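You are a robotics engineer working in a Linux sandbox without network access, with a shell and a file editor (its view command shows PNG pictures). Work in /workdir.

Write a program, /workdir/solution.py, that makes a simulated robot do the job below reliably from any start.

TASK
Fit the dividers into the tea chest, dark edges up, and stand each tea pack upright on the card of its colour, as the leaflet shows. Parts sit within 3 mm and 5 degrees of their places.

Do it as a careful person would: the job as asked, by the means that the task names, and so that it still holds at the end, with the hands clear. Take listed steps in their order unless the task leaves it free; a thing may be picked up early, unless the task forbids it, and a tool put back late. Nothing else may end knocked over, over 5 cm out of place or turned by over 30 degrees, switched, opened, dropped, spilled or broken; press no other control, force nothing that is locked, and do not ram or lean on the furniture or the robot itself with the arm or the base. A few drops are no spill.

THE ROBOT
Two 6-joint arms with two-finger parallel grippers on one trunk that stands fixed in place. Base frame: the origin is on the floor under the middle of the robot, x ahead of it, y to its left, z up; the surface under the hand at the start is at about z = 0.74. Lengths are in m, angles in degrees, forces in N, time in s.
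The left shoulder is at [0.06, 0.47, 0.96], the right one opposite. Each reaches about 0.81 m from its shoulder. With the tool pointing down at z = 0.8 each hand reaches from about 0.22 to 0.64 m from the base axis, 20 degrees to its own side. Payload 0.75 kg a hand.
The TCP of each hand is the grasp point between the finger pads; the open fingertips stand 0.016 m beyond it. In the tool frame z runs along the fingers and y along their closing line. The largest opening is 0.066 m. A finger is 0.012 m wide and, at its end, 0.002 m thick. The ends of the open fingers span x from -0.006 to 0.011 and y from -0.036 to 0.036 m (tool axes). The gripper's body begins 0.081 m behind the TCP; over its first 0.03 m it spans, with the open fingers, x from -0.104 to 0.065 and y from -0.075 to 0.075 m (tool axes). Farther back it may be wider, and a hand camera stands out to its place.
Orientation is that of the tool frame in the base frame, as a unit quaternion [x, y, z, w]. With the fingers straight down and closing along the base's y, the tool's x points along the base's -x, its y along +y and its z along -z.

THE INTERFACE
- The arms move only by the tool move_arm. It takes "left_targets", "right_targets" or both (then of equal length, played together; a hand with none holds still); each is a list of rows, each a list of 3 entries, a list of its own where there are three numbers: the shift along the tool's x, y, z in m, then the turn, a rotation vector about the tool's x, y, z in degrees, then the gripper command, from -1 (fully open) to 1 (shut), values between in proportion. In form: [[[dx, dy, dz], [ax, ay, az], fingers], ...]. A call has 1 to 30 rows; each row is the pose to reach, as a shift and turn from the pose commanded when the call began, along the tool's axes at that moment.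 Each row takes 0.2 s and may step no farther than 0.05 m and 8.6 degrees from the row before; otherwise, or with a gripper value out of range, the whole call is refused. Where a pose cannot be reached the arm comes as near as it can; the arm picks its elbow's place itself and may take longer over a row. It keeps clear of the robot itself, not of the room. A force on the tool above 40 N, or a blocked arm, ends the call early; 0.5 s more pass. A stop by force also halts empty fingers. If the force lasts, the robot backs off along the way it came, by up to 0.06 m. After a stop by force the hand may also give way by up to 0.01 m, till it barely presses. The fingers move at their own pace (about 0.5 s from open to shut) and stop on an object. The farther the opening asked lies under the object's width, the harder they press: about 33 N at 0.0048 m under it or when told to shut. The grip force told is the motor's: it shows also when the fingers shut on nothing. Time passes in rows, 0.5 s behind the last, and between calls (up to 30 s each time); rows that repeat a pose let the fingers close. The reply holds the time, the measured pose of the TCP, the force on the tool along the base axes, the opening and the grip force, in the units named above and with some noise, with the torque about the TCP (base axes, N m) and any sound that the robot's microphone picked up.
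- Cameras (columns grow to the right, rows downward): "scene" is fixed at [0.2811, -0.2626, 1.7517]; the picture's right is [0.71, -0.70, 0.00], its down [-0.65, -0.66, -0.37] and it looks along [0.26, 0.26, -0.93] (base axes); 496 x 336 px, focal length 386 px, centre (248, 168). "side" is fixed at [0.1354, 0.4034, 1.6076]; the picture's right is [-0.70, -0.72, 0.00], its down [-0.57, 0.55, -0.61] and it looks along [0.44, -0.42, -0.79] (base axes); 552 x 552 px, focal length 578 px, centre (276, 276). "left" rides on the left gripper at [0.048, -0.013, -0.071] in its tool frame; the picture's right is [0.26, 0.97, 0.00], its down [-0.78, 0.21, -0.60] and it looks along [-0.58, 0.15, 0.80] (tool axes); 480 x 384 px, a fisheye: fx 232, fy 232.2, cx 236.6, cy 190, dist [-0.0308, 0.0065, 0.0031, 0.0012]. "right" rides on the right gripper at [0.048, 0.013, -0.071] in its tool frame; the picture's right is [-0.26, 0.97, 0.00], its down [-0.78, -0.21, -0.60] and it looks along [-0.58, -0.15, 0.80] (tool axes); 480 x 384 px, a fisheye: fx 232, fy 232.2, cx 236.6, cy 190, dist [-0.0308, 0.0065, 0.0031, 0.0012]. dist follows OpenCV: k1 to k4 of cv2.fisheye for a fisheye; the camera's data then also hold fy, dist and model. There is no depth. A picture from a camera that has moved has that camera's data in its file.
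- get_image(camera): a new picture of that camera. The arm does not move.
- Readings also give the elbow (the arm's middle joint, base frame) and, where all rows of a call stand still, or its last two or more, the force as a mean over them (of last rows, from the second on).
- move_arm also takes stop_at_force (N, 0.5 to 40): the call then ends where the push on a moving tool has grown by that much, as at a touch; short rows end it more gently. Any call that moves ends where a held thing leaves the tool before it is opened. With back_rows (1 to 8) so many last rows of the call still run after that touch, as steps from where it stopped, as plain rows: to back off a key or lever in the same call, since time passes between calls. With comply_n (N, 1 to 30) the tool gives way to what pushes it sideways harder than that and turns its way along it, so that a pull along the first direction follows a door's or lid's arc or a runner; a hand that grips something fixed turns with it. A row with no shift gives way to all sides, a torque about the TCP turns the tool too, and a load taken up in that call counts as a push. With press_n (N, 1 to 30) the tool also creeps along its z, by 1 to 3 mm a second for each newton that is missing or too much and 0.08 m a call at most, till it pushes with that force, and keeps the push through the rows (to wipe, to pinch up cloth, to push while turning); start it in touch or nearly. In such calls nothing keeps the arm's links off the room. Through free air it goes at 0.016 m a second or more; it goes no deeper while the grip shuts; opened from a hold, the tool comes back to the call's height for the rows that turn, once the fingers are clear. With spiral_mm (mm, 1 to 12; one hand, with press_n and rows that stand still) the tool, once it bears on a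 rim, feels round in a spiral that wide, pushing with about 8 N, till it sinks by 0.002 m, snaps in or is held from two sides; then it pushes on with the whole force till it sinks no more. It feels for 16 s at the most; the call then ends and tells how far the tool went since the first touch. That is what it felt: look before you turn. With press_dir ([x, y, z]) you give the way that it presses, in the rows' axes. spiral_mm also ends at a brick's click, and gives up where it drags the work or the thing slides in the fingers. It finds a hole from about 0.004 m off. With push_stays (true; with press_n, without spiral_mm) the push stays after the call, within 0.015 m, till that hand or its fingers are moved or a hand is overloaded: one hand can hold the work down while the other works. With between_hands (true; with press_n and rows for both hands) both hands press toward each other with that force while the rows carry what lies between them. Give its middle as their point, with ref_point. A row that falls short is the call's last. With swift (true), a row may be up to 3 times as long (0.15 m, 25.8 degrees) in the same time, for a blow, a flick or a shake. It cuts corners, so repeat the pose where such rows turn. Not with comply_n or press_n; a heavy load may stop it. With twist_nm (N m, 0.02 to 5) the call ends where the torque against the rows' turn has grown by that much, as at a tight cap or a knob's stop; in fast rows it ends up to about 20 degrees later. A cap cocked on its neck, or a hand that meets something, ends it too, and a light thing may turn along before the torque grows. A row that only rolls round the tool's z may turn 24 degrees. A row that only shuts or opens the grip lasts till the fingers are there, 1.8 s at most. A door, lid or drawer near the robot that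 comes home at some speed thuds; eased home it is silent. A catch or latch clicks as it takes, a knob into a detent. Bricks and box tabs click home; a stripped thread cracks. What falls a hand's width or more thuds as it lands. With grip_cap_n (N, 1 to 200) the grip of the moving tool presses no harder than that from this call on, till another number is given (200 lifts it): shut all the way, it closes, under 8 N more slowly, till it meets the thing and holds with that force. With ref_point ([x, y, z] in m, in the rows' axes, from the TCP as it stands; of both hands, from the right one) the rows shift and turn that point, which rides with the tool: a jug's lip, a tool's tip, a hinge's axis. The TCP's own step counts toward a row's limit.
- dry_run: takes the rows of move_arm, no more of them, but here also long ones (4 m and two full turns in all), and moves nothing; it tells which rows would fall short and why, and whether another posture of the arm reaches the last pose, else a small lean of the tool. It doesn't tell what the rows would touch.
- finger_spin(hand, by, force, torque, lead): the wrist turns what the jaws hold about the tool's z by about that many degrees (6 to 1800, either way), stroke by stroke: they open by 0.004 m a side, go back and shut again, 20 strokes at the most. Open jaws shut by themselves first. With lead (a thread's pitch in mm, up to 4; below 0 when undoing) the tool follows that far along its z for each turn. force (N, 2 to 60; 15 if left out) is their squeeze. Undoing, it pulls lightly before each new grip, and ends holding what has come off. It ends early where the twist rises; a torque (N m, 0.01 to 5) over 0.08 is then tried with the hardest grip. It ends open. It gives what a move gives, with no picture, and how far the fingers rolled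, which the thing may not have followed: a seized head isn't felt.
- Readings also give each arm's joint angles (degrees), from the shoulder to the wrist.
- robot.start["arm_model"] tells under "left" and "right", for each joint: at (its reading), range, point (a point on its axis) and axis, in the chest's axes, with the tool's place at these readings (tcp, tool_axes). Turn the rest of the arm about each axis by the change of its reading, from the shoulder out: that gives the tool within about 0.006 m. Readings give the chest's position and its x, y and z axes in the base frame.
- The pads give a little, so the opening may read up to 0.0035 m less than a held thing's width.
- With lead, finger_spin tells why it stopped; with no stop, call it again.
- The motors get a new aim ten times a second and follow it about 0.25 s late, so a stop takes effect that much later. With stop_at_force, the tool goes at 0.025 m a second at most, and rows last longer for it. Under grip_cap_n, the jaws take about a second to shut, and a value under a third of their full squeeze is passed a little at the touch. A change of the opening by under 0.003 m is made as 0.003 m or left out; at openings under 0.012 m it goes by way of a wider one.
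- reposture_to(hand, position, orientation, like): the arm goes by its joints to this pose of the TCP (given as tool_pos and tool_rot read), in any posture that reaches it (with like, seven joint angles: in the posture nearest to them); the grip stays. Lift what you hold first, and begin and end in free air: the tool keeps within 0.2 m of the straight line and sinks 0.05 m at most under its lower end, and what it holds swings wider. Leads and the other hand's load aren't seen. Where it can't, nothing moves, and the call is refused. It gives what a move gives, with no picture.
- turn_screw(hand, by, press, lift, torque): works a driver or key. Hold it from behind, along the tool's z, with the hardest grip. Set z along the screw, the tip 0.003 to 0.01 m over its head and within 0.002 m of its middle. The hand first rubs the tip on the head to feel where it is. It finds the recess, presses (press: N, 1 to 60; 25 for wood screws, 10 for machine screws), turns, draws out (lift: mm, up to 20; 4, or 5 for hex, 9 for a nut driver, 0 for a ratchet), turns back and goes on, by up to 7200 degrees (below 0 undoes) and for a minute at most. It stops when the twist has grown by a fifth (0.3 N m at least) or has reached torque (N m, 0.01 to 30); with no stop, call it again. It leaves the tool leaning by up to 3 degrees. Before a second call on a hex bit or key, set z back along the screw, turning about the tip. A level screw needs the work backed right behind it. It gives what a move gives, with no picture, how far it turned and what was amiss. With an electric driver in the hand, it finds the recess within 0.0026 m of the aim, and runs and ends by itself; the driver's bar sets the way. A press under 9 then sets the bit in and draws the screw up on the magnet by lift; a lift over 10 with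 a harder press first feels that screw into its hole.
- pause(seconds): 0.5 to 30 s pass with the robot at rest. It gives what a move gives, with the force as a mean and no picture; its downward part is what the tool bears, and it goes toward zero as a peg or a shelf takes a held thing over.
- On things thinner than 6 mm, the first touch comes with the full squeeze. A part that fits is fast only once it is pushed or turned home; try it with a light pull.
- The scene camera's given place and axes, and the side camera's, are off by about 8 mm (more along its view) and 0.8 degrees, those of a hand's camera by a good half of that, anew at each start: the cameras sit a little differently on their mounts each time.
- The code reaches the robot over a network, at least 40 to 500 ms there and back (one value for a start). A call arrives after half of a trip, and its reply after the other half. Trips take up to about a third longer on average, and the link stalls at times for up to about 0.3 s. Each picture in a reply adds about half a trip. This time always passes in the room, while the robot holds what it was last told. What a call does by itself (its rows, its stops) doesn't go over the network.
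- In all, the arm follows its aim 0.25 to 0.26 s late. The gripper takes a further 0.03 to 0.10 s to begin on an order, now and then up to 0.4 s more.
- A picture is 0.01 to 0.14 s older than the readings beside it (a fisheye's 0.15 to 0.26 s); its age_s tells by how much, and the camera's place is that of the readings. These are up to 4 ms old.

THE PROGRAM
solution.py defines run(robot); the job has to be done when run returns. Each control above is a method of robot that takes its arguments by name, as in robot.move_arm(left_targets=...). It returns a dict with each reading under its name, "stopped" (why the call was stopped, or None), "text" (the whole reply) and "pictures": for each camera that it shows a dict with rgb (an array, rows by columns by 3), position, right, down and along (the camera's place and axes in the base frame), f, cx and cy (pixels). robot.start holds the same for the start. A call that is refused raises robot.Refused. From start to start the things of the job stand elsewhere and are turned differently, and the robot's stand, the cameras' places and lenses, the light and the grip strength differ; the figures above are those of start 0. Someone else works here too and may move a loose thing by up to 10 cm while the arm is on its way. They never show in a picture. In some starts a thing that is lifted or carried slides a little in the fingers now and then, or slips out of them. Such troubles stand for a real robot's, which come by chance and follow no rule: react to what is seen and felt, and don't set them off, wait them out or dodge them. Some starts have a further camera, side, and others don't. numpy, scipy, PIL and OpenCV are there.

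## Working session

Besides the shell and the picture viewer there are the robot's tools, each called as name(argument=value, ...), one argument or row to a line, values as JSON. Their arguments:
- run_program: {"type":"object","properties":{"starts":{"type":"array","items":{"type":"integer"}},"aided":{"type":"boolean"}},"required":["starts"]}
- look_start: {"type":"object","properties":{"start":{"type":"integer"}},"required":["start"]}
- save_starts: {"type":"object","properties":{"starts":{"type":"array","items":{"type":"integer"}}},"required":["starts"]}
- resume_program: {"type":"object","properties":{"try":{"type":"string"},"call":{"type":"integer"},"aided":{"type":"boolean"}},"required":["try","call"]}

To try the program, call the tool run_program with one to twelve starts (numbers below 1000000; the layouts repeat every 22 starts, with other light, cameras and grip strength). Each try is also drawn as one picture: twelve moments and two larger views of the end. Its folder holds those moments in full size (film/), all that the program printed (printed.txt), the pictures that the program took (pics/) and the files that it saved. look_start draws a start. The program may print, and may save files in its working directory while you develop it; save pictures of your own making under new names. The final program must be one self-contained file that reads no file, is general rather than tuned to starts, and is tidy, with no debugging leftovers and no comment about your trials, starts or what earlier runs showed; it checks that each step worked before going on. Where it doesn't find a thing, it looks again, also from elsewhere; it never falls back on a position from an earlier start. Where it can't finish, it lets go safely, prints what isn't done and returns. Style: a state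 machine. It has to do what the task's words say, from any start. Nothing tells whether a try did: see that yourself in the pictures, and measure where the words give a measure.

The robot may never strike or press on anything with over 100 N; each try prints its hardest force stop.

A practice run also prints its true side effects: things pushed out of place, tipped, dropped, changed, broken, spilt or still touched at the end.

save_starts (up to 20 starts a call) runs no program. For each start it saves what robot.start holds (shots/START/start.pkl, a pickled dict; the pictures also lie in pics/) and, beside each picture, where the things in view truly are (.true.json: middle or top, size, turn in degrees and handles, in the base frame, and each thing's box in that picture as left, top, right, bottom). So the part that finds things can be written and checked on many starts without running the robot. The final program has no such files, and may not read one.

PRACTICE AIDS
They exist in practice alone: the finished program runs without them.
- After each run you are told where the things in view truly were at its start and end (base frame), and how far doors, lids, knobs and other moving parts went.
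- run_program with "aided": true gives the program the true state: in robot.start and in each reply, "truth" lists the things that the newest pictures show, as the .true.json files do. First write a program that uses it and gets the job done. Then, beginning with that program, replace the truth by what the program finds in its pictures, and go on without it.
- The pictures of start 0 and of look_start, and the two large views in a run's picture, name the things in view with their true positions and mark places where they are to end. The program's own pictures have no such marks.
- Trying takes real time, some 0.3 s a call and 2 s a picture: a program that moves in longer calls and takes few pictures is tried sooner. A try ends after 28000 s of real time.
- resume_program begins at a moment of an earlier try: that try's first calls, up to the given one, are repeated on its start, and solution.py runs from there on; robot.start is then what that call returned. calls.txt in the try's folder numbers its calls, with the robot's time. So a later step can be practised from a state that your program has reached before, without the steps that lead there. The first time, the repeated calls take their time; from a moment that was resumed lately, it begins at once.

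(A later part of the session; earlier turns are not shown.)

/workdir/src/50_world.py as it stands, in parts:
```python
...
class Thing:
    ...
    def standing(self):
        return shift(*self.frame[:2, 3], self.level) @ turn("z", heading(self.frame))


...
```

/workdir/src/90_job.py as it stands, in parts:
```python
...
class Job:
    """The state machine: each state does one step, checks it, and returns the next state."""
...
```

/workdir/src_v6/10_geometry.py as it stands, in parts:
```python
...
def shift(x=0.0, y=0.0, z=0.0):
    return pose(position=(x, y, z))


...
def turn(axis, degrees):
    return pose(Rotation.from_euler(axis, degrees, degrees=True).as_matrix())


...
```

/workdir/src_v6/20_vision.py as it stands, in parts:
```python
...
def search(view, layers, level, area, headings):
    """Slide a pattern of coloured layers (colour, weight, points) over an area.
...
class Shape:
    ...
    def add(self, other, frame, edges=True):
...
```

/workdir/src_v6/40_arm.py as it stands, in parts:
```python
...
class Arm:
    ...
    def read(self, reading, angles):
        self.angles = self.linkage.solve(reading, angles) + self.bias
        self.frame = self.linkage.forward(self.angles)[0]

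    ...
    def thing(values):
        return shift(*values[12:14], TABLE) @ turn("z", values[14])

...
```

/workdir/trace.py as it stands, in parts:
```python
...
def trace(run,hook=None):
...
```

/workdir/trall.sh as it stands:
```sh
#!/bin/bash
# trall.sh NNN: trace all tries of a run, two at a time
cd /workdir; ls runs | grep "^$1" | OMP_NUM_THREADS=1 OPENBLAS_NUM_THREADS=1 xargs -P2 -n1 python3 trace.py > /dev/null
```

run_program(
  starts=[43,65,70,73,82,88,123,131,124,133,134,135],
  aided=true,
)

```text
start 43: the program ran to its end; ended at 751 s after 449 calls; force stops 0; side effects: none; picture: runs/045_start43/film.png
truly, at the start (base frame, m): long divider middle [0.688, 0.26, 0.773], turned -99.0 degrees; short divider middle [0.51, 0.288, 0.773], turned -99.0 degrees; short divider middle [0.57, 0.279, 0.773], turned -99.0 degrees; short divider middle [0.629, 0.269, 0.773], turned -99.0 degrees; black tea pack middle [0.51, -0.36, 0.785], turned -99.0 degrees; blue tea pack middle [0.439, -0.18, 0.785], turned -103.0 degrees; green tea pack middle [0.625, -0.298, 0.785], turned -103.0 degrees; yellow tea pack middle [0.409, -0.342, 0.785], turned -100.0 degrees; red tea pack middle [0.539, -0.199, 0.785], turned -102.0 degrees; orange tea pack middle [0.639, -0.217, 0.785], turned -101.0 degrees; purple tea pack middle [0.424, -0.261, 0.785], turned -98.0 degrees; white tea pack middle [0.536, -0.267, 0.785], turned -85.0 degrees; cheese pack middle [0.331, -0.752, 0.75], turned -9.0 degrees; raisin box middle [0.218, -0.732, 0.75], turned -12.0 degrees; cocoa drink box middle [0.095, -0.709, 0.757], turned -8.0 degrees; tea chest middle [0.533, 0.019, 0.77], turned -100.0 degrees
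truly, at the end (base frame, m): long divider middle [0.536, 0.024, 0.774], turned -83.0 degrees; short divider middle [0.53, 0.072, 0.774], turned 7.0 degrees; short divider middle [0.542, -0.024, 0.774], turned 7.0 degrees; short divider middle [0.536, 0.024, 0.774], turned 7.0 degrees; black tea pack middle [0.566, 0.1, 0.792], turned -83.0 degrees; blue tea pack middle [0.571, 0.053, 0.792], turned -84.0 degrees; green tea pack middle [0.578, 0.006, 0.792], turned -83.0 degrees; yellow tea pack middle [0.583, -0.043, 0.792], turned -84.0 degrees; red tea pack middle [0.488, 0.091, 0.792], turned -82.0 degrees; orange tea pack middle [0.495, 0.042, 0.792], turned -83.0 degrees; purple tea pack middle [0.499, -0.004, 0.792], turned -84.0 degrees; white tea pack middle [0.505, -0.053, 0.792], turned -84.0 degrees; raisin box middle [0.218, -0.732, 0.75], turned -12.0 degrees; cocoa drink box middle [0.095, -0.709, 0.757], turned -8.0 degrees; cheese pack middle [0.331, -0.752, 0.75], turned -9.0 degrees

start 65: the program ran to its end; ended at 664 s after 433 calls; force stops 0; side effects: none; picture: runs/045_start65/film.png
truly, at the start (base frame, m): long divider middle [0.688, 0.26, 0.773], turned -99.0 degrees; short divider middle [0.51, 0.288, 0.773], turned -99.0 degrees; short divider middle [0.57, 0.279, 0.773], turned -99.0 degrees; short divider middle [0.629, 0.269, 0.773], turned -99.0 degrees; black tea pack middle [0.51, -0.36, 0.785], turned -99.0 degrees; blue tea pack middle [0.439, -0.18, 0.785], turned -103.0 degrees; green tea pack middle [0.625, -0.298, 0.785], turned -103.0 degrees; yellow tea pack middle [0.409, -0.342, 0.785], turned -100.0 degrees; red tea pack middle [0.539, -0.199, 0.785], turned -102.0 degrees; orange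 tea pack middle [0.639, -0.217, 0.785], turned -101.0 degrees; purple tea pack middle [0.424, -0.261, 0.785], turned -98.0 degrees; white tea pack middle [0.536, -0.267, 0.785], turned -85.0 degrees; tea chest middle [0.533, 0.019, 0.77], turned -100.0 degrees; tea tray middle [0.524, -0.279, 0.746], turned -100.0 degrees; divider holder middle [0.599, 0.274, 0.753], turned -99.0 degrees
truly, at the end (base frame, m): long divider middle [0.532, 0.024, 0.774], turned -84.0 degrees; short divider middle [0.528, 0.073, 0.774], turned 5.0 degrees; short divider middle [0.537, -0.024, 0.774], turned 5.0 degrees; short divider middle [0.533, 0.024, 0.774], turned 5.0 degrees; black tea pack middle [0.566, 0.098, 0.792], turned -84.0 degrees; blue tea pack middle [0.57, 0.052, 0.792], turned -85.0 degrees; green tea pack middle [0.573, 0.003, 0.792], turned -84.0 degrees; yellow tea pack middle [0.577, -0.043, 0.792], turned -86.0 degrees; red tea pack middle [0.486, 0.091, 0.792], turned -84.0 degrees; orange tea pack middle [0.491, 0.045, 0.792], turned -85.0 degrees; purple tea pack middle [0.497, -0.003, 0.792], turned -84.0 degrees; white tea pack middle [0.5, -0.051, 0.792], turned -85.0 degrees; raisin box middle [0.218, -0.732, 0.75], turned -12.0 degrees; cocoa drink box middle [0.095, -0.709, 0.757], turned -8.0 degrees; cheese pack middle [0.331, -0.752, 0.75], turned -9.0 degrees

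start 70: the program ran to its end; ended at 722 s after 472 calls; force stops 0; side effects: none; picture: runs/045_start70/film.png
truly, at the start (base frame, m): long divider middle [0.58, 0.294, 0.773], turned -78.0 degrees; short divider middle [0.403, 0.258, 0.773], turned -78.0 degrees; short divider middle [0.462, 0.27, 0.773], turned -78.0 degrees; short divider middle [0.521, 0.282, 0.773], turned -78.0 degrees; black tea pack middle [0.628, -0.375, 0.785], turned -80.0 degrees; blue tea pack middle [0.5, -0.23, 0.785], turned -84.0 degrees; green tea pack middle [0.715, -0.277, 0.785], turned -84.0 degrees; yellow tea pack middle [0.527, -0.391, 0.785], turned -81.0 degrees; red tea pack middle [0.601, -0.213, 0.785], turned -83.0 degrees; orange tea pack middle [0.702, -0.196, 0.785], turned -82.0 degrees; purple tea pack middle [0.514, -0.31, 0.785], turned -79.0 degrees; white tea pack middle [0.615, -0.294, 0.785], turned -78.0 degrees; divider holder middle [0.492, 0.276, 0.753], turned -78.0 degrees; tea chest middle [0.522, -0.01, 0.77], turned -81.0 degrees; cocoa drink box middle [0.357, -0.844, 0.757], turned 11.0 degrees; divider tray middle [0.511, 0.28, 0.746], turned -78.0 degrees
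truly, at the end (base frame, m): long divider middle [0.519, -0.016, 0.774], turned -87.0 degrees; short divider middle [0.517, 0.033, 0.774], turned 3.0 degrees; short divider middle [0.521, -0.063, 0.774], turned 3.0 degrees; short divider middle [0.519, -0.016, 0.774], turned 3.0 degrees; black tea pack middle [0.555, 0.059, 0.792], turned -87.0 degrees; blue tea pack middle [0.555, 0.009, 0.792], turned -87.0 degrees; green tea pack middle [0.561, -0.038, 0.792], turned -88.0 degrees; yellow tea pack middle [0.562, -0.085, 0.792], turned -88.0 degrees; red tea pack middle [0.476, 0.052, 0.792], turned -87.0 degrees; orange tea pack middle [0.479, 0.006, 0.792], turned -87.0 degrees; purple tea pack middle [0.482, -0.042, 0.792], turned -87.0 degrees; white tea pack middle [0.483, -0.089, 0.792], turned -87.0 degrees; breakfast tray middle [0.341, 0.74, 0.749], turned -81.0 degrees; cocoa drink box middle [0.357, -0.844, 0.757], turned 11.0 degrees; raisin box middle [0.48, -0.823, 0.75], turned 7.0 degrees
pick_part: the left arm stopped: stopped in row 5 (left hand): the held thing left the tool; the commanded pose is now the measured one

start 73: the program ran to its end; ended at 765 s after 524 calls; force stops 0; side effects: none; picture: runs/045_start73/film.png
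truly, at the start (base frame, m): long divider middle [0.696, 0.295, 0.773], turned -100.0 degrees; short divider middle [0.518, 0.327, 0.773], turned -100.0 degrees; short divider middle [0.578, 0.317, 0.773], turned -100.0 degrees; short divider middle [0.637, 0.306, 0.773], turned -100.0 degrees; black tea pack middle [0.507, -0.354, 0.785], turned -99.0 degrees; blue tea pack middle [0.436, -0.174, 0.785], turned -103.0 degrees; green tea pack middle [0.622, -0.291, 0.785], turned -103.0 degrees; yellow tea pack middle [0.407, -0.335, 0.785], turned -100.0 degrees; red tea pack middle [0.536, -0.192, 0.785], turned -102.0 degrees; orange tea pack middle [0.637, -0.21, 0.785], turned -101.0 degrees; purple tea pack middle [0.422, -0.255, 0.785], turned -98.0 degrees; white tea pack middle [0.496, -0.276, 0.785], turned 18.0 degrees; tea chest middle [0.53, 0.025, 0.77], turned -100.0 degrees; divider holder middle [0.607, 0.311, 0.753], turned -100.0 degrees; divider tray middle [0.627, 0.308, 0.746], turned -100.0 degrees; tea tray middle [0.522, -0.273, 0.746], turned -100.0 degrees
truly, at the end (base frame, m): long divider middle [0.526, 0.024, 0.774], turned -83.0 degrees; short divider middle [0.519, 0.071, 0.774], turned 7.0 degrees; short divider middle [0.532, -0.024, 0.774], turned 7.0 degrees; short divider middle [0.526, 0.023, 0.774], turned 7.0 degrees; black tea pack middle [0.556, 0.101, 0.792], turned 97.0 degrees; blue tea pack middle [0.561, 0.053, 0.792], turned -82.0 degrees; green tea pack middle [0.568, 0.004, 0.792], turned -83.0 degrees; yellow tea pack middle [0.574, -0.043, 0.792], turned -83.0 degrees; red tea pack middle [0.478, 0.091, 0.792], turned -83.0 degrees; orange tea pack middle [0.485, 0.042, 0.792], turned -82.0 degrees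; purple tea pack middle [0.49, -0.005, 0.792], turned -81.0 degrees; white tea pack middle [0.496, -0.053, 0.792], turned 97.0 degrees; raisin box middle [0.217, -0.726, 0.75], turned -12.0 degrees; cocoa drink box middle [0.094, -0.704, 0.757], turned -8.0 degrees; cheese pack middle [0.33, -0.746, 0.75], turned -9.0 degrees
pick_part: the right arm stopped: stopped in row 7 (right hand): the held thing left the tool; the commanded pose is now the measured one

start 82: the program ran to its end; ended at 628 s after 431 calls; force stops 0; side effects: none; picture: runs/045_start82/film.png
truly, at the start (base frame, m): long divider middle [0.615, 0.227, 0.773], turned -91.0 degrees; short divider middle [0.435, 0.229, 0.773], turned -91.0 degrees; short divider middle [0.495, 0.228, 0.773], turned -91.0 degrees; short divider middle [0.555, 0.227, 0.773], turned -91.0 degrees; black tea pack middle [0.539, -0.444, 0.785], turned -90.0 degrees; blue tea pack middle [0.438, -0.279, 0.785], turned -94.0 degrees; green tea pack middle [0.641, -0.364, 0.785], turned -94.0 degrees; yellow tea pack middle [0.437, -0.443, 0.785], turned -91.0 degrees; red tea pack middle [0.54, -0.28, 0.785], turned -93.0 degrees; orange tea pack middle [0.642, -0.282, 0.785], turned -92.0 degrees; purple tea pack middle [0.437, -0.361, 0.785], turned -89.0 degrees; white tea pack middle [0.548, -0.347, 0.785], turned -102.0 degrees; tea chest middle [0.497, -0.067, 0.77], turned -91.0 degrees; tea tray middle [0.539, -0.362, 0.746], turned -91.0 degrees; divider holder middle [0.525, 0.228, 0.753], turned -91.0 degrees; divider tray middle [0.545, 0.227, 0.746], turned -91.0 degrees
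truly, at the end (base frame, m): long divider middle [0.495, -0.051, 0.774], turned -104.0 degrees; short divider middle [0.507, -0.005, 0.774], turned -14.0 degrees; short divider middle [0.483, -0.098, 0.774], turned -14.0 degrees; short divider middle [0.495, -0.051, 0.774], turned -14.0 degrees; black tea pack middle [0.551, 0.009, 0.792], turned -104.0 degrees; blue tea pack middle [0.54, -0.037, 0.792], turned -104.0 degrees; green tea pack middle [0.528, -0.083, 0.792], turned -105.0 degrees; yellow tea pack middle [0.514, -0.13, 0.792], turned -105.0 degrees; red tea pack middle [0.474, 0.028, 0.792], turned -104.0 degrees; orange tea pack middle [0.463, -0.02, 0.792], turned -104.0 degrees; purple tea pack middle [0.45, -0.064, 0.792], turned -104.0 degrees; white tea pack middle [0.439, -0.111, 0.792], turned -104.0 degrees; cocoa drink box middle [0.189, -0.859, 0.757], turned 1.0 degrees; raisin box middle [0.314, -0.86, 0.75], turned -3.0 degrees; cheese pack middle [0.429, -0.861, 0.75], turned 0.0 degrees

start 88: the program ran to its end; ended at 731 s after 431 calls; force stops 0; side effects: none; picture: runs/045_start88/film.png
truly, at the start (base frame, m): long divider middle [0.591, 0.281, 0.773], turned -82.0 degrees; short divider middle [0.413, 0.256, 0.773], turned -82.0 degrees; short divider middle [0.472, 0.265, 0.773], turned -82.0 degrees; short divider middle [0.531, 0.273, 0.773], turned -82.0 degrees; black tea pack middle [0.608, -0.383, 0.785], turned -82.0 degrees; blue tea pack middle [0.486, -0.233, 0.785], turned -86.0 degrees; green tea pack middle [0.699, -0.289, 0.785], turned -86.0 degrees; yellow tea pack middle [0.507, -0.396, 0.785], turned -83.0 degrees; red tea pack middle [0.587, -0.22, 0.785], turned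 -85.0 degrees; orange tea pack middle [0.688, -0.207, 0.785], turned -84.0 degrees; purple tea pack middle [0.497, -0.315, 0.785], turned -81.0 degrees; white tea pack middle [0.618, -0.302, 0.785], turned -94.0 degrees; cocoa drink box middle [0.319, -0.841, 0.757], turned 9.0 degrees; raisin box middle [0.443, -0.825, 0.75], turned 5.0 degrees; cheese pack middle [0.557, -0.811, 0.75], turned 8.0 degrees; tea chest middle [0.516, -0.015, 0.77], turned -83.0 degrees
truly, at the end (base frame, m): long divider middle [0.515, -0.016, 0.774], turned -88.0 degrees; short divider middle [0.513, 0.031, 0.774], turned 2.0 degrees; short divider middle [0.516, -0.064, 0.774], turned 2.0 degrees; short divider middle [0.515, -0.016, 0.774], turned 2.0 degrees; black tea pack middle [0.552, 0.056, 0.792], turned -88.0 degrees; blue tea pack middle [0.554, 0.009, 0.792], turned -88.0 degrees; green tea pack middle [0.555, -0.039, 0.792], turned -88.0 degrees; yellow tea pack middle [0.556, -0.087, 0.792], turned -88.0 degrees; red tea pack middle [0.473, 0.055, 0.792], turned -88.0 degrees; orange tea pack middle [0.475, 0.006, 0.792], turned -88.0 degrees; purple tea pack middle [0.476, -0.041, 0.792], turned -88.0 degrees; white tea pack middle [0.477, -0.089, 0.792], turned -89.0 degrees; breakfast tray middle [0.364, 0.742, 0.749], turned -83.0 degrees; cocoa drink box middle [0.319, -0.841, 0.757], turned 9.0 degrees; raisin box middle [0.443, -0.825, 0.75], turned 5.0 degrees

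start 123: the program ran to its end; ended at 752 s after 515 calls; force stops 0; side effects: none; picture: runs/045_start123/film.png
truly, at the start (base frame, m): long divider middle [0.639, 0.325, 0.773], turned -90.0 degrees; short divider middle [0.459, 0.326, 0.773], turned -90.0 degrees; short divider middle [0.519, 0.326, 0.773], turned -90.0 degrees; short divider middle [0.579, 0.326, 0.773], turned -90.0 degrees; black tea pack middle [0.574, -0.383, 0.785], turned -89.0 degrees; blue tea pack middle [0.472, -0.219, 0.785], turned -93.0 degrees; green tea pack middle [0.676, -0.301, 0.785], turned -93.0 degrees; yellow tea pack middle [0.472, -0.383, 0.785], turned -90.0 degrees; red tea pack middle [0.574, -0.219, 0.785], turned -92.0 degrees; orange tea pack middle [0.676, -0.219, 0.785], turned -91.0 degrees; purple tea pack middle [0.472, -0.301, 0.785], turned -88.0 degrees; white tea pack middle [0.574, -0.301, 0.785], turned -87.0 degrees; tea chest middle [0.529, -0.006, 0.77], turned -90.0 degrees
truly, at the end (base frame, m): long divider middle [0.525, -0.009, 0.774], turned -86.0 degrees; short divider middle [0.523, 0.039, 0.774], turned 4.0 degrees; short divider middle [0.529, -0.058, 0.774], turned 4.0 degrees; short divider middle [0.526, -0.01, 0.774], turned 4.0 degrees; black tea pack middle [0.559, 0.065, 0.792], turned -86.0 degrees; blue tea pack middle [0.564, 0.019, 0.792], turned -86.0 degrees; green tea pack middle [0.567, -0.031, 0.792], turned -86.0 degrees; yellow tea pack middle [0.569, -0.079, 0.792], turned -86.0 degrees; red tea pack middle [0.481, 0.06, 0.792], turned -85.0 degrees; orange tea pack middle [0.485, 0.012, 0.792], turned -86.0 degrees; purple tea pack middle [0.488, -0.037, 0.792], turned -86.0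 degrees; white tea pack middle [0.491, -0.084, 0.792], turned -86.0 degrees; cocoa drink box middle [0.228, -0.8, 0.757], turned 2.0 degrees; raisin box middle [0.353, -0.801, 0.75], turned -2.0 degrees; cheese pack middle [0.468, -0.801, 0.75], turned 1.0 degrees; breakfast tray middle [0.476, 0.764, 0.749], turned -90.0 degrees
pick_part: the left arm stopped: stopped in row 7 (left hand): the held thing left the tool; the commanded pose is now the measured one

start 131: the program ran to its end; ended at 733 s after 437 calls; force stops 0; side effects: none; picture: runs/045_start131/film.png
truly, at the start (base frame, m): long divider middle [0.688, 0.26, 0.773], turned -99.0 degrees; short divider middle [0.51, 0.288, 0.773], turned -99.0 degrees; short divider middle [0.57, 0.278, 0.773], turned -99.0 degrees; short divider middle [0.629, 0.269, 0.773], turned -99.0 degrees; black tea pack middle [0.509, -0.36, 0.785], turned -99.0 degrees; blue tea pack middle [0.439, -0.18, 0.785], turned -103.0 degrees; green tea pack middle [0.625, -0.298, 0.785], turned -103.0 degrees; yellow tea pack middle [0.409, -0.342, 0.785], turned -100.0 degrees; red tea pack middle [0.539, -0.199, 0.785], turned -102.0 degrees; orange tea pack middle [0.639, -0.217, 0.785], turned -101.0 degrees; purple tea pack middle [0.424, -0.261, 0.785], turned -98.0 degrees; white tea pack middle [0.536, -0.267, 0.785], turned -85.0 degrees; tea chest middle [0.533, 0.019, 0.77], turned -100.0 degrees; divider holder middle [0.599, 0.274, 0.753], turned -99.0 degrees; divider tray middle [0.619, 0.271, 0.746], turned -99.0 degrees; tea tray middle [0.524, -0.28, 0.746], turned -100.0 degrees
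truly, at the end (base frame, m): long divider middle [0.533, 0.023, 0.774], turned -84.0 degrees; short divider middle [0.528, 0.07, 0.774], turned 6.0 degrees; short divider middle [0.538, -0.025, 0.774], turned 6.0 degrees; short divider middle [0.533, 0.023, 0.774], turned 6.0 degrees; black tea pack middle [0.564, 0.098, 0.792], turned -84.0 degrees; blue tea pack middle [0.569, 0.051, 0.792], turned -85.0 degrees; green tea pack middle [0.575, 0.003, 0.792], turned -84.0 degrees; yellow tea pack middle [0.578, -0.045, 0.792], turned -84.0 degrees; red tea pack middle [0.487, 0.09, 0.792], turned -84.0 degrees; orange tea pack middle [0.49, 0.043, 0.792], turned -85.0 degrees; purple tea pack middle [0.496, -0.005, 0.792], turned -83.0 degrees; white tea pack middle [0.501, -0.052, 0.792], turned -84.0 degrees; raisin box middle [0.218, -0.732, 0.75], turned -12.0 degrees; cocoa drink box middle [0.095, -0.709, 0.757], turned -8.0 degrees; cheese pack middle [0.331, -0.752, 0.75], turned -9.0 degrees

start 124: the program ran to its end; ended at 827 s after 453 calls; force stops 0; side effects: none; picture: runs/045_start124/film.png
truly, at the start (base frame, m): long divider middle [0.607, 0.258, 0.773], turned -81.0 degrees; short divider middle [0.429, 0.23, 0.773], turned -81.0 degrees; short divider middle [0.489, 0.239, 0.773], turned -81.0 degrees; short divider middle [0.548, 0.249, 0.773], turned -81.0 degrees; black tea pack middle [0.645, -0.454, 0.785], turned -80.0 degrees; blue tea pack middle [0.52, -0.307, 0.785], turned -84.0 degrees; green tea pack middle [0.734, -0.357, 0.785], turned -84.0 degrees; yellow tea pack middle [0.545, -0.469, 0.785], turned -81.0 degrees; red tea pack middle [0.621, -0.292, 0.785], turned -83.0 degrees;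 orange tea pack middle [0.722, -0.276, 0.785], turned -82.0 degrees; purple tea pack middle [0.532, -0.388, 0.785], turned -79.0 degrees; white tea pack middle [0.639, -0.388, 0.785], turned 93.0 degrees; tea chest middle [0.544, -0.088, 0.77], turned -81.0 degrees; tea tray middle [0.633, -0.373, 0.746], turned -81.0 degrees; divider holder middle [0.518, 0.244, 0.753], turned -81.0 degrees; divider tray middle [0.538, 0.247, 0.746], turned -81.0 degrees
truly, at the end (base frame, m): long divider middle [0.546, -0.064, 0.774], turned -101.0 degrees; short divider middle [0.555, -0.017, 0.774], turned -11.0 degrees; short divider middle [0.537, -0.112, 0.774], turned -11.0 degrees; short divider middle [0.546, -0.064, 0.774], turned -11.0 degrees; black tea pack middle [0.598, 0.0, 0.792], turned -101.0 degrees; blue tea pack middle [0.589, -0.048, 0.792], turned -101.0 degrees; green tea pack middle [0.579, -0.095, 0.792], turned -101.0 degrees; yellow tea pack middle [0.571, -0.143, 0.792], turned -101.0 degrees; red tea pack middle [0.521, 0.013, 0.792], turned -100.0 degrees; orange tea pack middle [0.512, -0.033, 0.792], turned -101.0 degrees; purple tea pack middle [0.503, -0.08, 0.792], turned -101.0 degrees; white tea pack middle [0.494, -0.128, 0.792], turned 79.0 degrees; breakfast tray middle [0.374, 0.665, 0.749], turned -81.0 degrees; cocoa drink box middle [0.367, -0.919, 0.757], turned 11.0 degrees
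pick_part: the left arm stopped: stopped in row 5 (left hand): the held thing left the tool; the commanded pose is now the measured one

start 133: the program ran to its end; ended at 736 s after 459 calls; force stops 0; side effects: none; picture: runs/045_start133/film.png
truly, at the start (base frame, m): long divider middle [0.628, 0.297, 0.773], turned -92.0 degrees; short divider middle [0.448, 0.303, 0.773], turned -92.0 degrees; short divider middle [0.508, 0.301, 0.773], turned -92.0 degrees; short divider middle [0.568, 0.299, 0.773], turned -92.0 degrees; black tea pack middle [0.536, -0.372, 0.785], turned -91.0 degrees; blue tea pack middle [0.439, -0.205, 0.785], turned -95.0 degrees; green tea pack middle [0.64, -0.294, 0.785], turned -95.0 degrees; yellow tea pack middle [0.434, -0.369, 0.785], turned -92.0 degrees; red tea pack middle [0.541, -0.208, 0.785], turned -94.0 degrees; orange tea pack middle [0.643, -0.212, 0.785], turned -93.0 degrees; purple tea pack middle [0.437, -0.287, 0.785], turned -90.0 degrees; white tea pack middle [0.539, -0.29, 0.785], turned -89.0 degrees; raisin box middle [0.302, -0.783, 0.75], turned -4.0 degrees; tea chest middle [0.503, 0.006, 0.77], turned -92.0 degrees; cheese pack middle [0.417, -0.787, 0.75], turned -1.0 degrees; cocoa drink box middle [0.177, -0.779, 0.757], turned 0.0 degrees
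truly, at the end (base frame, m): long divider middle [0.498, 0.002, 0.774], turned -81.0 degrees; short divider middle [0.49, 0.048, 0.774], turned 9.0 degrees; short divider middle [0.506, -0.046, 0.774], turned 9.0 degrees; short divider middle [0.498, 0.002, 0.774], turned 9.0 degrees; black tea pack middle [0.526, 0.079, 0.792], turned -81.0 degrees; blue tea pack middle [0.534, 0.031, 0.792], turned -80.0 degrees; green tea pack middle [0.541, -0.016, 0.792], turned -81.0 degrees; yellow tea pack middle [0.547, -0.063, 0.792], turned -81.0 degrees; red tea pack middle [0.448, 0.066, 0.792], turned -81.0 degrees; orange tea pack middle [0.458, 0.02, 0.792], turned -81.0 degrees; purple tea pack middle [0.463, -0.027, 0.792], turned -81.0 degrees; white tea pack middle [0.471, -0.075, 0.792], turned -81.0 degrees; cocoa drink box middle [0.177, -0.779, 0.757], turned 0.0 degrees; raisin box middle [0.302, -0.783, 0.75], turned -4.0 degrees; cheese pack middle [0.417, -0.787, 0.75], turned -1.0 degrees; breakfast tray middle [0.473, 0.777, 0.749], turned -92.0 degrees
pick_part: the left arm stopped: stopped in row 7 (left hand): the held thing left the tool; the commanded pose is now the measured one

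start 134: the program ran to its end; ended at 766 s after 459 calls; force stops 0; side effects: none; picture: runs/045_start134/film.png
truly, at the start (base frame, m): long divider middle [0.647, 0.193, 0.773], turned -101.0 degrees; short divider middle [0.47, 0.227, 0.773], turned -101.0 degrees; short divider middle [0.529, 0.216, 0.773], turned -101.0 degrees; short divider middle [0.588, 0.204, 0.773], turned -101.0 degrees; black tea pack middle [0.478, -0.457, 0.785], turned -98.0 degrees; blue tea pack middle [0.404, -0.278, 0.785], turned -102.0 degrees; green tea pack middle [0.592, -0.392, 0.785], turned -102.0 degrees; yellow tea pack middle [0.377, -0.44, 0.785], turned -99.0 degrees; red tea pack middle [0.504, -0.295, 0.785], turned -101.0 degrees; orange tea pack middle [0.605, -0.311, 0.785], turned -100.0 degrees; purple tea pack middle [0.39, -0.359, 0.785], turned -97.0 degrees; white tea pack middle [0.503, -0.365, 0.785], turned 45.0 degrees; tea chest middle [0.494, -0.077, 0.77], turned -99.0 degrees; divider holder middle [0.558, 0.21, 0.753], turned -101.0 degrees; divider tray middle [0.578, 0.206, 0.746], turned -101.0 degrees; tea tray middle [0.491, -0.376, 0.746], turned -99.0 degrees
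truly, at the end (base frame, m): long divider middle [0.496, -0.051, 0.774], turned -110.0 degrees; short divider middle [0.512, -0.006, 0.774], turned -19.0 degrees; short divider middle [0.479, -0.096, 0.774], turned -20.0 degrees; short divider middle [0.496, -0.051, 0.774], turned -20.0 degrees; black tea pack middle [0.557, 0.003, 0.792], turned -109.0 degrees; blue tea pack middle [0.541, -0.042, 0.792], turned -110.0 degrees; green tea pack middle [0.523, -0.087, 0.792], turned -110.0 degrees; yellow tea pack middle [0.507, -0.13, 0.792], turned -110.0 degrees; red tea pack middle [0.483, 0.029, 0.792], turned -109.0 degrees; orange tea pack middle [0.467, -0.016, 0.792], turned -109.0 degrees; purple tea pack middle [0.45, -0.06, 0.792], turned -110.0 degrees; white tea pack middle [0.433, -0.105, 0.792], turned 71.0 degrees; raisin box middle [0.193, -0.834, 0.75], turned -11.0 degrees; cocoa drink box middle [0.07, -0.813, 0.757], turned -7.0 degrees; cheese pack middle [0.306, -0.852, 0.75], turned -8.0 degrees; tea tray middle [0.491, -0.376, 0.746], turned -99.0 degrees

start 135: the program ran to its end; ended at 690 s after 426 calls; force stops 0; side effects: none; picture: runs/045_start135/film.png
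truly, at the start (base frame, m): long divider middle [0.55, 0.304, 0.773], turned -76.0 degrees; short divider middle [0.375, 0.26, 0.773], turned -76.0 degrees; short divider middle [0.433, 0.275, 0.773], turned -76.0 degrees; short divider middle [0.492, 0.289, 0.773], turned -76.0 degrees; black tea pack middle [0.645, -0.385, 0.785], turned -76.0 degrees; blue tea pack middle [0.51, -0.248, 0.785], turned -80.0 degrees; green tea pack middle [0.727, -0.282, 0.785], turned -80.0 degrees; yellow tea pack middle [0.546, -0.408, 0.785], turned -77.0 degrees; red tea pack middle [0.609, -0.225, 0.785], turned -79.0 degrees; orange tea pack middle [0.708, -0.202, 0.785], turned -78.0 degrees; purple tea pack middle [0.528, -0.328, 0.785], turned -75.0 degrees; white tea pack middle [0.627, -0.305, 0.785], turned -74.0 degrees; divider holder middle [0.463, 0.282, 0.753], turned -76.0 degrees; cocoa drink box middle [0.402, -0.869, 0.757], turned 15.0 degrees; tea chest middle [0.518, -0.027, 0.77], turned -77.0 degrees; divider tray middle [0.482, 0.287, 0.746], turned -76.0 degrees
truly, at the end (base frame, m): long divider middle [0.517, -0.027, 0.774], turned -93.0 degrees; short divider middle [0.52, 0.021, 0.774], turned -2.0 degrees; short divider middle [0.515, -0.074, 0.774], turned -3.0 degrees; short divider middle [0.517, -0.027, 0.774], turned -3.0 degrees; black tea pack middle [0.559, 0.042, 0.792], turned -93.0 degrees; blue tea pack middle [0.558, -0.005, 0.792], turned -93.0 degrees; green tea pack middle [0.554, -0.053, 0.792], turned -93.0 degrees; yellow tea pack middle [0.551, -0.102, 0.792], turned -93.0 degrees; red tea pack middle [0.482, 0.046, 0.792], turned -92.0 degrees; orange tea pack middle [0.481, -0.001, 0.792], turned -92.0 degrees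; purple tea pack middle [0.478, -0.049, 0.792], turned -93.0 degrees; white tea pack middle [0.474, -0.098, 0.792], turned -93.0 degrees; breakfast tray middle [0.293, 0.711, 0.749], turned -77.0 degrees; cocoa drink box middle [0.402, -0.869, 0.757], turned 15.0 degrees
```

```bash
cd /workdir && python3 ends.py 045; cat trace.py | head -70
```

```text
runs/045_start123 4 [0.6 2.1 0.7 0.8 0.9 0.3 1.  0.9] {np.float64(792.0)}
runs/045_start124 4 [1.  0.2 0.7 0.8 1.  0.4 0.4 0.5] {np.float64(792.0)}
runs/045_start131 4 [0.5 0.4 0.7 1.3 0.4 1.8 0.7 1.2] {np.float64(792.0)}
runs/045_start133 4 [0.8 1.3 0.7 0.9 0.6 2.4 1.3 0.8] {np.float64(792.0)}
runs/045_start134 4 [0.6 0.6 1.4 2.2 1.  0.8 1.  1.8] {np.float64(792.0)}
runs/045_start135 4 [1.5 0.7 1.1 2.3 1.1 1.6 0.9 1.5] {np.float64(792.0)}
runs/045_start43 4 [0.2 0.9 1.1 0.6 0.6 1.2 1.3 1.3] {np.float64(792.0)}
runs/045_start65 4 [2.  0.9 1.1 1.3 1.7 0.6 1.2 0.3] {np.float64(792.0)}
runs/045_start70 4 [1.  2.3 1.9 0.5 2.4 0.5 0.8 0.9] {np.float64(792.0)}
runs/045_start73 4 [1.3 1.1 0.8 0.8 0.8 1.1 0.1 0.3] {np.float64(792.0)}
runs/045_start82 4 [0.8 1.4 1.4 1.5 0.6 1.5 1.7 1. ] {np.float64(792.0)}
runs/045_start88 4 [1.3 1.1 0.5 0.3 0.7 0.4 0.9 1.4] {np.float64(792.0)}
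mean
[[ 0.3  0.3  0.2 -0.6 -0.3  0.3 -0.3 -0.7]
 [-0.2  0.2 -0.1  0.1 -0.4 -0.2  0.2  0.1]]
sd
[[0.6 0.9 0.9 0.8 0.4 1.  0.8 0.6]
 [0.8 0.8 0.6 0.7 0.9 0.7 0.6 0.6]]
"""trace.py RUN: replay a try, write runs/RUN/trace.txt and annotated pictures to /tmp/tr/RUN/NNNN.jpg"""
import sys,os,replay,lib,traceback
from lib import np,cv2,fmt
def trace(run,hook=None):
    ns,rob=replay.load(run); out=open(f'/workdir/runs/{run}/trace.txt','w') if os.access(f'/workdir/runs/{run}',os.W_OK) else open(f'/tmp/{run}.txt','w'); d=f'/tmp/tr/{run}'; os.makedirs(d,exist_ok=True)
    def P(*a): print(f'{rob.i:4d}',*a,file=out)
    ns['print']=lambda *a:P('PRINT',*a); inv=ns['inverse']; st={'fit':None}
    def wrap(cls,name,before=None,after=None):
        if cls is None: f=ns[name]
        elif name in ns[cls].__dict__: f=getattr(ns[cls],name)
        else: return
        def g(*a,**k):
            if before: before(*a,**k)
            r=f(*a,**k)
            if after: after(r,*a,**k)
            return r
        g.__name__=name
        if cls is None: ns[name]=g
        else: setattr(ns[cls],name,g)
    def afit(f,w,view,thing,frame,cov,*a,**k):
        if not st.get('quiet'): P(f'      fit {thing.name} q={f.quality:.2f} n={f.count} d=',fmt(inv(frame)@f.frame))
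        if not hasattr(view,'fits'): view.fits={}; view.i=rob.i
        if thing not in view.fits or f.quality>=view.fits[thing].quality: view.fits[thing]=f
        im=lib.canvas(view,2,mask=False)
        for g in view.fits.values(): lib.drawfit(im,g)
        cv2.putText(im,f'{view.i} '+' '.join(f'{t.name[:6]} {g.quality:.2f}' for t,g in view.fits.items()),(5,25),0,0.8,(0,255,255),2)
        cv2.imwrite(f'{d}/{view.i:04d}.jpg',im,[1,92])
    wrap('World','fit',after=afit)
    wrap('World','seek',before=lambda *a:st.update(quiet=1),after=lambda r,w,views,part,*a:P('   SOUGHT',[round(float(v.fits[part].quality),2) for v in views],part.carrier and 'seated',(part.frame[:3,3]*1e3).round(),'up',part.frame[:3,2].round(2)))
    wrap('Arm','look',before=lambda *a:st.update(quiet=0))
    def amove(r,arm,*t,**k):
        e=ns['to_vector'](arm.frame@inv(t[-1])); rep=rob.log[rob.i][2]; F=st['fit']; x=''
        if F and F.part.carrier is arm: x='  at '+(str(F.ends().ravel().round(1)) if hasattr(F,'ends') else fmt(F.place()))
        P(f"   {'move' if k.get('free',True) else 'FEEL'} {arm.side[0]} {(t[-1][:3,3]*1e3).round(0)} err {((arm.frame-t[-1])[:3,3]*1e3).round(1)} {np.degrees(e[3:]).round(1)} w={arm.width:.1f} F={rep[arm.side+'_ft_force']}{x}")
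    wrap('Arm','move',after=amove)
    def asend(r,arm,*a,**k):
        t=rob.log[rob.i][2]['text']
        for l in t.split('\n'):
            if not any(l.startswith(p) for p in('time','left_','right_','chest ','truth','left joints','right joints')) and l.strip() and l not in st: st[l]=1; P('TEXT',l[:200])
    wrap('Arm','send',after=asend)
    wrap('Arm','grip',after=lambda r,arm,*a:P('   grip',a,'w=%.1f'%arm.width))
    wrap(None,'find_biases',after=lambda r,arms,*a:P('   bias',[a.bias for a in arms]))
    wrap('Arm','find_mount',after=lambda r,arm,*a:P('   mount',r,fmt(arm.mount@inv(arm.told_mount))))
    def aheld(r,w,view,part):
        d=ns['to_vector'](inv(st['held'])@part.local)
        if abs(d[:3]).max()>.003 or abs(d[3:]).max()>.04: P('   SLID',part.name,fmt(inv(st['held'])@part.local))
    wrap('World','locate_held',before=lambda w,v,part:st.update(held=part.local),after=aheld)
    wrap('Part','error',after=lambda r,p:P('   CHECK',p.name,'%.1f'%r,fmt(inv(p.seat)@p.local)))
    wrap('Fitting','__init__',after=lambda r,F,*a:st.update(fit=F))
    wrap('Fitting','look',after=lambda r,F,*a,**k:P('   SEEN',F.ends().ravel().round(1) if hasattr(F,'ends') else '',fmt(F.place())))
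    for cls in('DividerFitting','PackFitting'):
        for n,f in list(ns[cls].__dict__.items()):
            if callable(f) and n not in('cornered','ends'): wrap(cls,n,before=lambda *a,n=n,**k:P('  >',n))
    for n,f in list(ns['Job'].__dict__.items()):
        if callable(f) and f.__code__.co_argcount==1 and n not in('run','step_done','holding'): wrap('Job',n,before=lambda j,n=n:P('STATE',n,j.part and j.part.name,'t=%.0f'%rob.time))
    if hook: hook(ns,rob,wrap,P)
    try: replay.play(ns,rob)
    except Exception: P(traceback.format_exc())
    out.close(); return out.name
if __name__=='__main__':
    for r in sys.argv[1:]: print(trace(r))
```

```bash
cd /workdir && df -h /tmp | tail -1; rm -rf /tmp/tr/03*; (./trall.sh 045; ./trall.sh 043; ./trall.sh 042) > /tmp/trall.log 2>&1; ls runs/04[235]*/trace.txt | wc -l
```

```text
/dev/vda        252G   20G   62G  25% /
Still running in the background as job /tmp/bash_jobs.1000/2709bcb5081b (pid 15028).
```

```bash
cd /workdir && cat > near.py <<'EOF'
"""near misses in the traces"""
import sys,glob,re,numpy as np
from collections import Counter
for pre in sys.argv[1:]:
  for f in sorted(glob.glob(f'runs/{pre}_*/trace.txt')):
    L=open(f).read().split('\n'); adj=Counter(); cur=None; seen=0; out=[]; fm=(0,''); state=''; chk={}
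    for l in L+['   0 STATE end']:
        m=re.search(r'STATE (\w+) ?(.*?)( t=|$)',l); s=re.search(r'> (\w+)$',l)
        if m or s:
            if cur in('enter_near_slot','enter_far_slot') and seen>1 or cur=='finish' and 'divider' in state and seen>1 or cur=='enter' and seen>2: out.append(f'{state.split()[1]}:{cur}x{seen}')
            cur=s and s.group(1); seen=0
        if m:
            state=m.group(1)+' '+m.group(2)
            if m.group(1)=='adjust_part': adj[m.group(2).split()[0]]+=1
        if 'SEEN' in l: seen+=1
        F=re.search(r'F=(\[.*?\])',l)
        if F: fm=max(fm,(round(float(np.linalg.norm(eval(F.group(1))))),state))
        c=re.search(r'CHECK (\w+) \w+ ([\d.]+)',l)
        if c: chk[c.group(1)]=float(c.group(2))
    print(f[5:-10],'TB' if any('Traceback' in l for l in L) else '',dict(adj),out,fm,{k:v for k,v in chk.items() if v>2.0})
EOF
python3 near.py 042 043 045
```

```text
042_start100  {} [] (13, 'fit_part long divider') {}
042_start101  {'orange': 1} [] (9, 'fit_part right divider') {}
042_start102  {'purple': 1} ['long:enter_near_slotx2', 'long:finishx2', 'middle:enter_near_slotx2', 'middle:finishx2', 'right:finishx2', 'left:enter_near_slotx2', 'left:finishx2'] (27, 'fit_part long divider') {}
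042_start103  {} [] (12, 'fit_part red pack') {}
042_start104  {} [] (11, 'bring_chest None') {}
042_start105  {'orange': 1} ['long:enter_near_slotx2', 'right:enter_near_slotx3'] (10, 'fit_part middle divider') {}
042_start106  {} [] (10, 'fit_part long divider') {}
042_start107  {} [] (11, 'fit_part right divider') {}
042_start91  {} ['right:enter_near_slotx2', 'left:enter_near_slotx2'] (9, 'fit_part middle divider') {}
042_start97  {'purple': 1} [] (12, 'fit_part left divider') {}
042_start98  {} ['middle:finishx2', 'right:finishx2'] (10, 'fit_part left divider') {}
042_start99  {'white': 1} [] (11, 'fit_part middle divider') {}
043_start108  {} ['middle:enter_near_slotx3', 'right:enter_near_slotx2'] (10, 'fit_part right divider') {}
043_start110  {'blue': 1, 'green': 1, 'purple': 1} ['long:enter_near_slotx2', 'right:enter_near_slotx2'] (12, 'fit_part long divider') {}
043_start111  {} ['middle:enter_near_slotx3'] (11, 'fit_part right divider') {}
043_start112  {} ['long:enter_near_slotx3', 'middle:enter_near_slotx2'] (9, 'fit_part long divider') {}
043_start113  {} [] (10, 'fit_part long divider') {}
043_start114  {} ['right:enter_near_slotx2', 'right:finishx2'] (11, 'fit_part long divider') {}
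043_start115  {} ['long:enter_far_slotx2', 'middle:enter_near_slotx2'] (10, 'fit_part red pack') {}
043_start116  {} [] (11, 'fit_part left divider') {}
043_start117  {} ['long:enter_near_slotx3', 'right:enter_near_slotx3'] (11, 'fit_part left divider') {'long': 2.1}
043_start118  {} ['middle:finishx2'] (10, 'fit_part long divider') {}
043_start119  {} [] (12, 'fit_part left divider') {}
043_start120  {'purple': 1} [] (9, 'fit_part long divider') {}
045_start123  {'green': 2} ['middle:enter_near_slotx2'] (9, 'fit_part right divider') {}
045_start124  {'blue': 1} [] (10, 'fit_part right divider') {}
045_start131  {} ['long:finishx2', 'right:enter_near_slotx2'] (15, 'fit_part long divider') {}
045_start133  {} ['middle:finishx3', 'left:enter_near_slotx2'] (12, 'fit_part middle divider') {}
045_start134  {'orange': 1} ['long:enter_near_slotx2', 'black:enterx4'] (12, 'fit_part left divider') {}
045_start135  {'yellow': 1} [] (10, 'fit_part right divider') {}
045_start43  {} [] (12, 'fit_part right divider') {}
045_start65  {} ['right:enter_near_slotx2', 'left:enter_near_slotx2'] (13, 'fit_part long divider') {}
045_start70  {} ['right:enter_near_slotx2'] (14, 'fit_part long divider') {}
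045_start73  {'red': 1, 'yellow': 1} ['middle:enter_near_slotx2'] (10, 'fit_part right divider') {}
045_start82  {'orange': 1} ['middle:enter_near_slotx2'] (11, 'fit_part long divider') {}
045_start88  {'blue': 1, 'yellow': 1} [] (9, 'fit_part right divider') {}
```

```bash
cd /workdir && for r in 043_start117 043_start108 043_start111 043_start112 042_start105 042_start102; do echo == $r; grep -E "SEEN|> enter|> finish|STATE fit_part .* divider|CHECK .* divider" runs/$r/trace.txt | awk '/STATE/{buf="";n=0} {buf=buf"\n"substr($0,1,62)} /enter_near/{c=0;near=1} /enter_far/{near=0} /SEEN/{if(near)c++} /CHECK/{if(c>=3)print buf; c=0}' | head -24; done
```

```text
== 043_start117

  73 STATE fit_part long divider t=119
  75    SEEN [ 5.4 -0.5 63.8  3.1 -1.4 93.3] [ 4.3 -0.9 78.5] 
  76   > enter_near_slot
  82    SEEN [ 4.3  1.2 38.6  1.1 -0.8 73.3] [ 2.7  0.2 56. ] 
  86    SEEN [ 4.3  0.7 38.4  1.1 -1.1 73.1] [ 2.7 -0.2 55.8] 
  89    SEEN [ 0.6  0.5 38.9 -2.4  0.1 72.4] [-0.9  0.3 55.7] 
  89   > enter_far_slot
  91    SEEN [-0.2  0.4 35.6 -0.3 -0.3 37.4] [-0.3  0.  36.5] 
  92   > finish
  94    SEEN [0.2 0.3 0.2 0.2 0.2 0.2] [0.2 0.3 0.2] [-0.15  0
  99    CHECK long divider 2.1 [ 0.6  2.6 -1. ] [ 2.34 -0.02  

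 136 STATE fit_part right divider t=228
 138    SEEN [ 5.9  4.8 59.2  2.8  3.5 90. ] [ 4.3  4.1 74.6] 
 141   > enter_near_slot
 144    SEEN [ 5.2  2.1 37.1  2.   2.8 68.7] [ 3.6  2.4 52.9] 
 148    SEEN [ 5.   1.9 37.4  1.6  3.4 69.8] [ 3.3  2.7 53.6] 
 154    SEEN [ 2.2 -0.2 36.4 -1.6  1.  70.4] [ 0.3  0.4 53.4] 
 154   > enter_far_slot
 156    SEEN [-0.2  0.7 36.7 -0.3  0.7 40.8] [-0.2  0.7 38.7] 
 157   > finish
 159    SEEN [-0.  -0.5  0.2 -0.1 -1.   0.6] [-0.  -0.7  0.4] 
 164    CHECK right divider 0.4 [ 0.1 -0.3 -0.2] [-0.52  0.32 
== 043_start108

  98 STATE fit_part middle divider t=165
 100    SEEN [ 8.4  1.2 63.6  5.1  3.4 95.4] [ 6.7  2.3 79.5] 
 101   > enter_near_slot
 106    SEEN [ 4.4  4.2 35.7  1.9  5.5 63.4] [ 3.2  4.8 49.5] 
 112    SEEN [ 4.5  1.8 36.6  1.   3.  69.7] [ 2.7  2.4 53.1] 
 116    SEEN [ 1.4  0.1 35.8 -2.3  1.3 69.3] [-0.4  0.7 52.6] 
 116   > enter_far_slot
 118    SEEN [-1.4 -0.6 36.4 -1.4 -0.6 38.5] [-1.4 -0.6 37.4] 
 119   > finish
 121    SEEN [ 0.6 -0.6 -0.2  0.6 -1.2  1.1] [ 0.6 -0.9  0.5] 
 126    CHECK middle divider 0.4 [-0.  -0.2  0.1] [0.39 0.36 0
== 043_start111

  95 STATE fit_part middle divider t=158
  97    SEEN [ 5.9  1.7 67.1  3.5  3.5 93.9] [ 4.7  2.6 80.5] 
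  98   > enter_near_slot
 104    SEEN [ 5.1  0.7 35.   1.6  1.8 68. ] [ 3.3  1.2 51.5] 
 108    SEEN [ 4.5  1.7 36.9  1.1  4.1 69.1] [ 2.8  2.9 53. ] 
 111    SEEN [ 1.  -0.2 37.1 -2.5  2.3 69.5] [-0.8  1.  53.3] 
 111   > enter_far_slot
 113    SEEN [-1.4  0.4 36.6 -1.4  0.7 39.4] [-1.4  0.5 38. ] 
 114   > finish
 116    SEEN [ 0.6  0.4 -0.2  0.6 -0.8  0.7] [ 0.6 -0.2  0.2] 
 121    CHECK middle divider 0.7 [ 0.   0.5 -0.4] [-0.29  0.19
== 043_start112

  74 STATE fit_part long divider t=134
  76    SEEN [10.1 -2.  65.7  7.7 -4.3 95.6] [ 8.9 -3.1 80.7] 
  78   > enter_near_slot
  84    SEEN [ 4.7 -2.7 36.4  1.6 -4.5 70.7] [ 3.2 -3.6 53.6] 
  88    SEEN [ 6.3 -2.3 34.5  2.9 -4.3 70.3] [ 4.6 -3.3 52.4] 
  91    SEEN [ 3.  -0.5 35.7 -0.4 -2.  71.6] [ 1.3 -1.2 53.7] 
  91   > enter_far_slot
  93    SEEN [-0.2  0.4 38.4 -0.2  0.3 41.2] [-0.2  0.4 39.8] 
  94   > finish
  96    SEEN [ 1.1 -0.1 -2.4  1.1 -0.   0.2] [ 1.1 -0.  -1.1] 
 101    CHECK long divider 1.1 [ 0.4  0.1 -1. ] [-0.33 -0.02  
== 042_start105

 138 STATE fit_part right divider t=235
 140    SEEN [ 9.1  2.2 58.8  6.1  2.5 89.5] [ 7.6  2.3 74.1] 
 141   > enter_near_slot
 146    SEEN [ 6.1  2.7 37.2  2.2  4.3 71.8] [ 4.1  3.5 54.5] 
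 150    SEEN [ 5.5  2.6 37.7  2.1  4.1 70.1] [ 3.8  3.3 53.9] 
 154    SEEN [ 2.3  0.7 38.1 -1.6  2.7 72.5] [ 0.4  1.7 55.3] 
 154   > enter_far_slot
 156    SEEN [-0.8  0.5 38.7 -0.8  1.  42.4] [-0.8  0.8 40.5] 
 157   > finish
 159    SEEN [-0.9  0.2  1.5 -1.  -0.1 -1.1] [-1.   0.   0.2] 
 164    CHECK right divider 0.9 [ 0.2  0.5 -0.5] [-0.23  0.19 
== 042_start102
```

```bash
cd /workdir && cat moved.py; python3 moved.py $(ls runs | grep "^04[235]\|^03[567]") 2>&1 | cut -c1-220 | head -40
```

```text
"""moved.py RUN...: things whose true place changed while far from both hands"""
import sys,pickle,numpy as np
for run in sys.argv[1:]:
    L=pickle.load(open(f'runs/{run}/log.pkl','rb')); last={}; path=[]
    for i,(n,kw,r) in enumerate(L):
        if not isinstance(r,dict): continue
        if 'left_tool_pos' in r: path+=[(i,*r['left_tool_pos']),(i,*r['right_tool_pos'])]
        for t in (r['pictures'] and r.get('truth')) or []:
            if t['name']=='short divider': continue
            if t['name'] in last:
                j,c=last[t['name']]; d=np.linalg.norm(np.subtract(c,t['centre']))
                near=min([np.linalg.norm(np.subtract(p[1:],c)) for p in path if p[0]>=j-1])
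                if d>.003 and near>max(t['size'])/2+.03 and abs(c[2]-.792)>1e-4 and abs(c[2]-.774)>1e-4 and not('divider' in t['name'] and any(p[3]<.77 for p in path if p[0]>=j-1)): print(run,t['name'],j,i,c,t['centre'],'%.2f'%near)
            last[t['name']]=i,t['centre']
```

```bash
cd /workdir && grep -l "belief\|jolt" *.py; cat > tail_jolt.py <<'EOF'


def run(robot):
    job = Job(robot); w = job.world
    rng = np.random.default_rng(int(abs(robot.start["right_tool_pos"][0]) * 1e4))
    seen = set()

    def jolt(thing, far, yaw, angles=(0, 360)):
        a = np.radians(rng.uniform(*angles)); d = far * np.array([np.cos(a), np.sin(a)]); t = rng.uniform(-yaw, yaw)
        thing.frame = shift(*d) @ thing.frame @ turn("z", t)
        print("jolt", thing.name, (d * 1000).round(), round(t))

    def hook(name, action):
        real = getattr(job, name)
        def state():
            if (name, job.part) not in seen:
                seen.add((name, job.part)); action()
            return real()
        state.__name__ = name
        job.agenda = [state if s == real else s for s in job.agenda]; setattr(job, name, state)

    k = rng.integers(4); m = rng.integers(8)
    hook("bring_chest", lambda: (job.homes.setdefault(w.chest, w.chest.standing()), jolt(w.chest, 0.09, 15)))
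    hook("pick_part", lambda: jolt(job.part, 0.095, 40) if job.part in w.packs[k % 2::2] else job.part is w.dividers[k] and jolt(w.holder, 0.06, 12))
    hook("fit_part", lambda: job.part in (w.dividers[3 - k], w.packs[m]) and jolt(w.chest, 0.05, 10, (-100, 100)))
    job.run()
EOF
cat src/90_job.py tail_jolt.py > /tmp/e.py; ./build.sh dev /tmp/e.py; python3 -c "import solution"
```

```text
1895 solution.py
```

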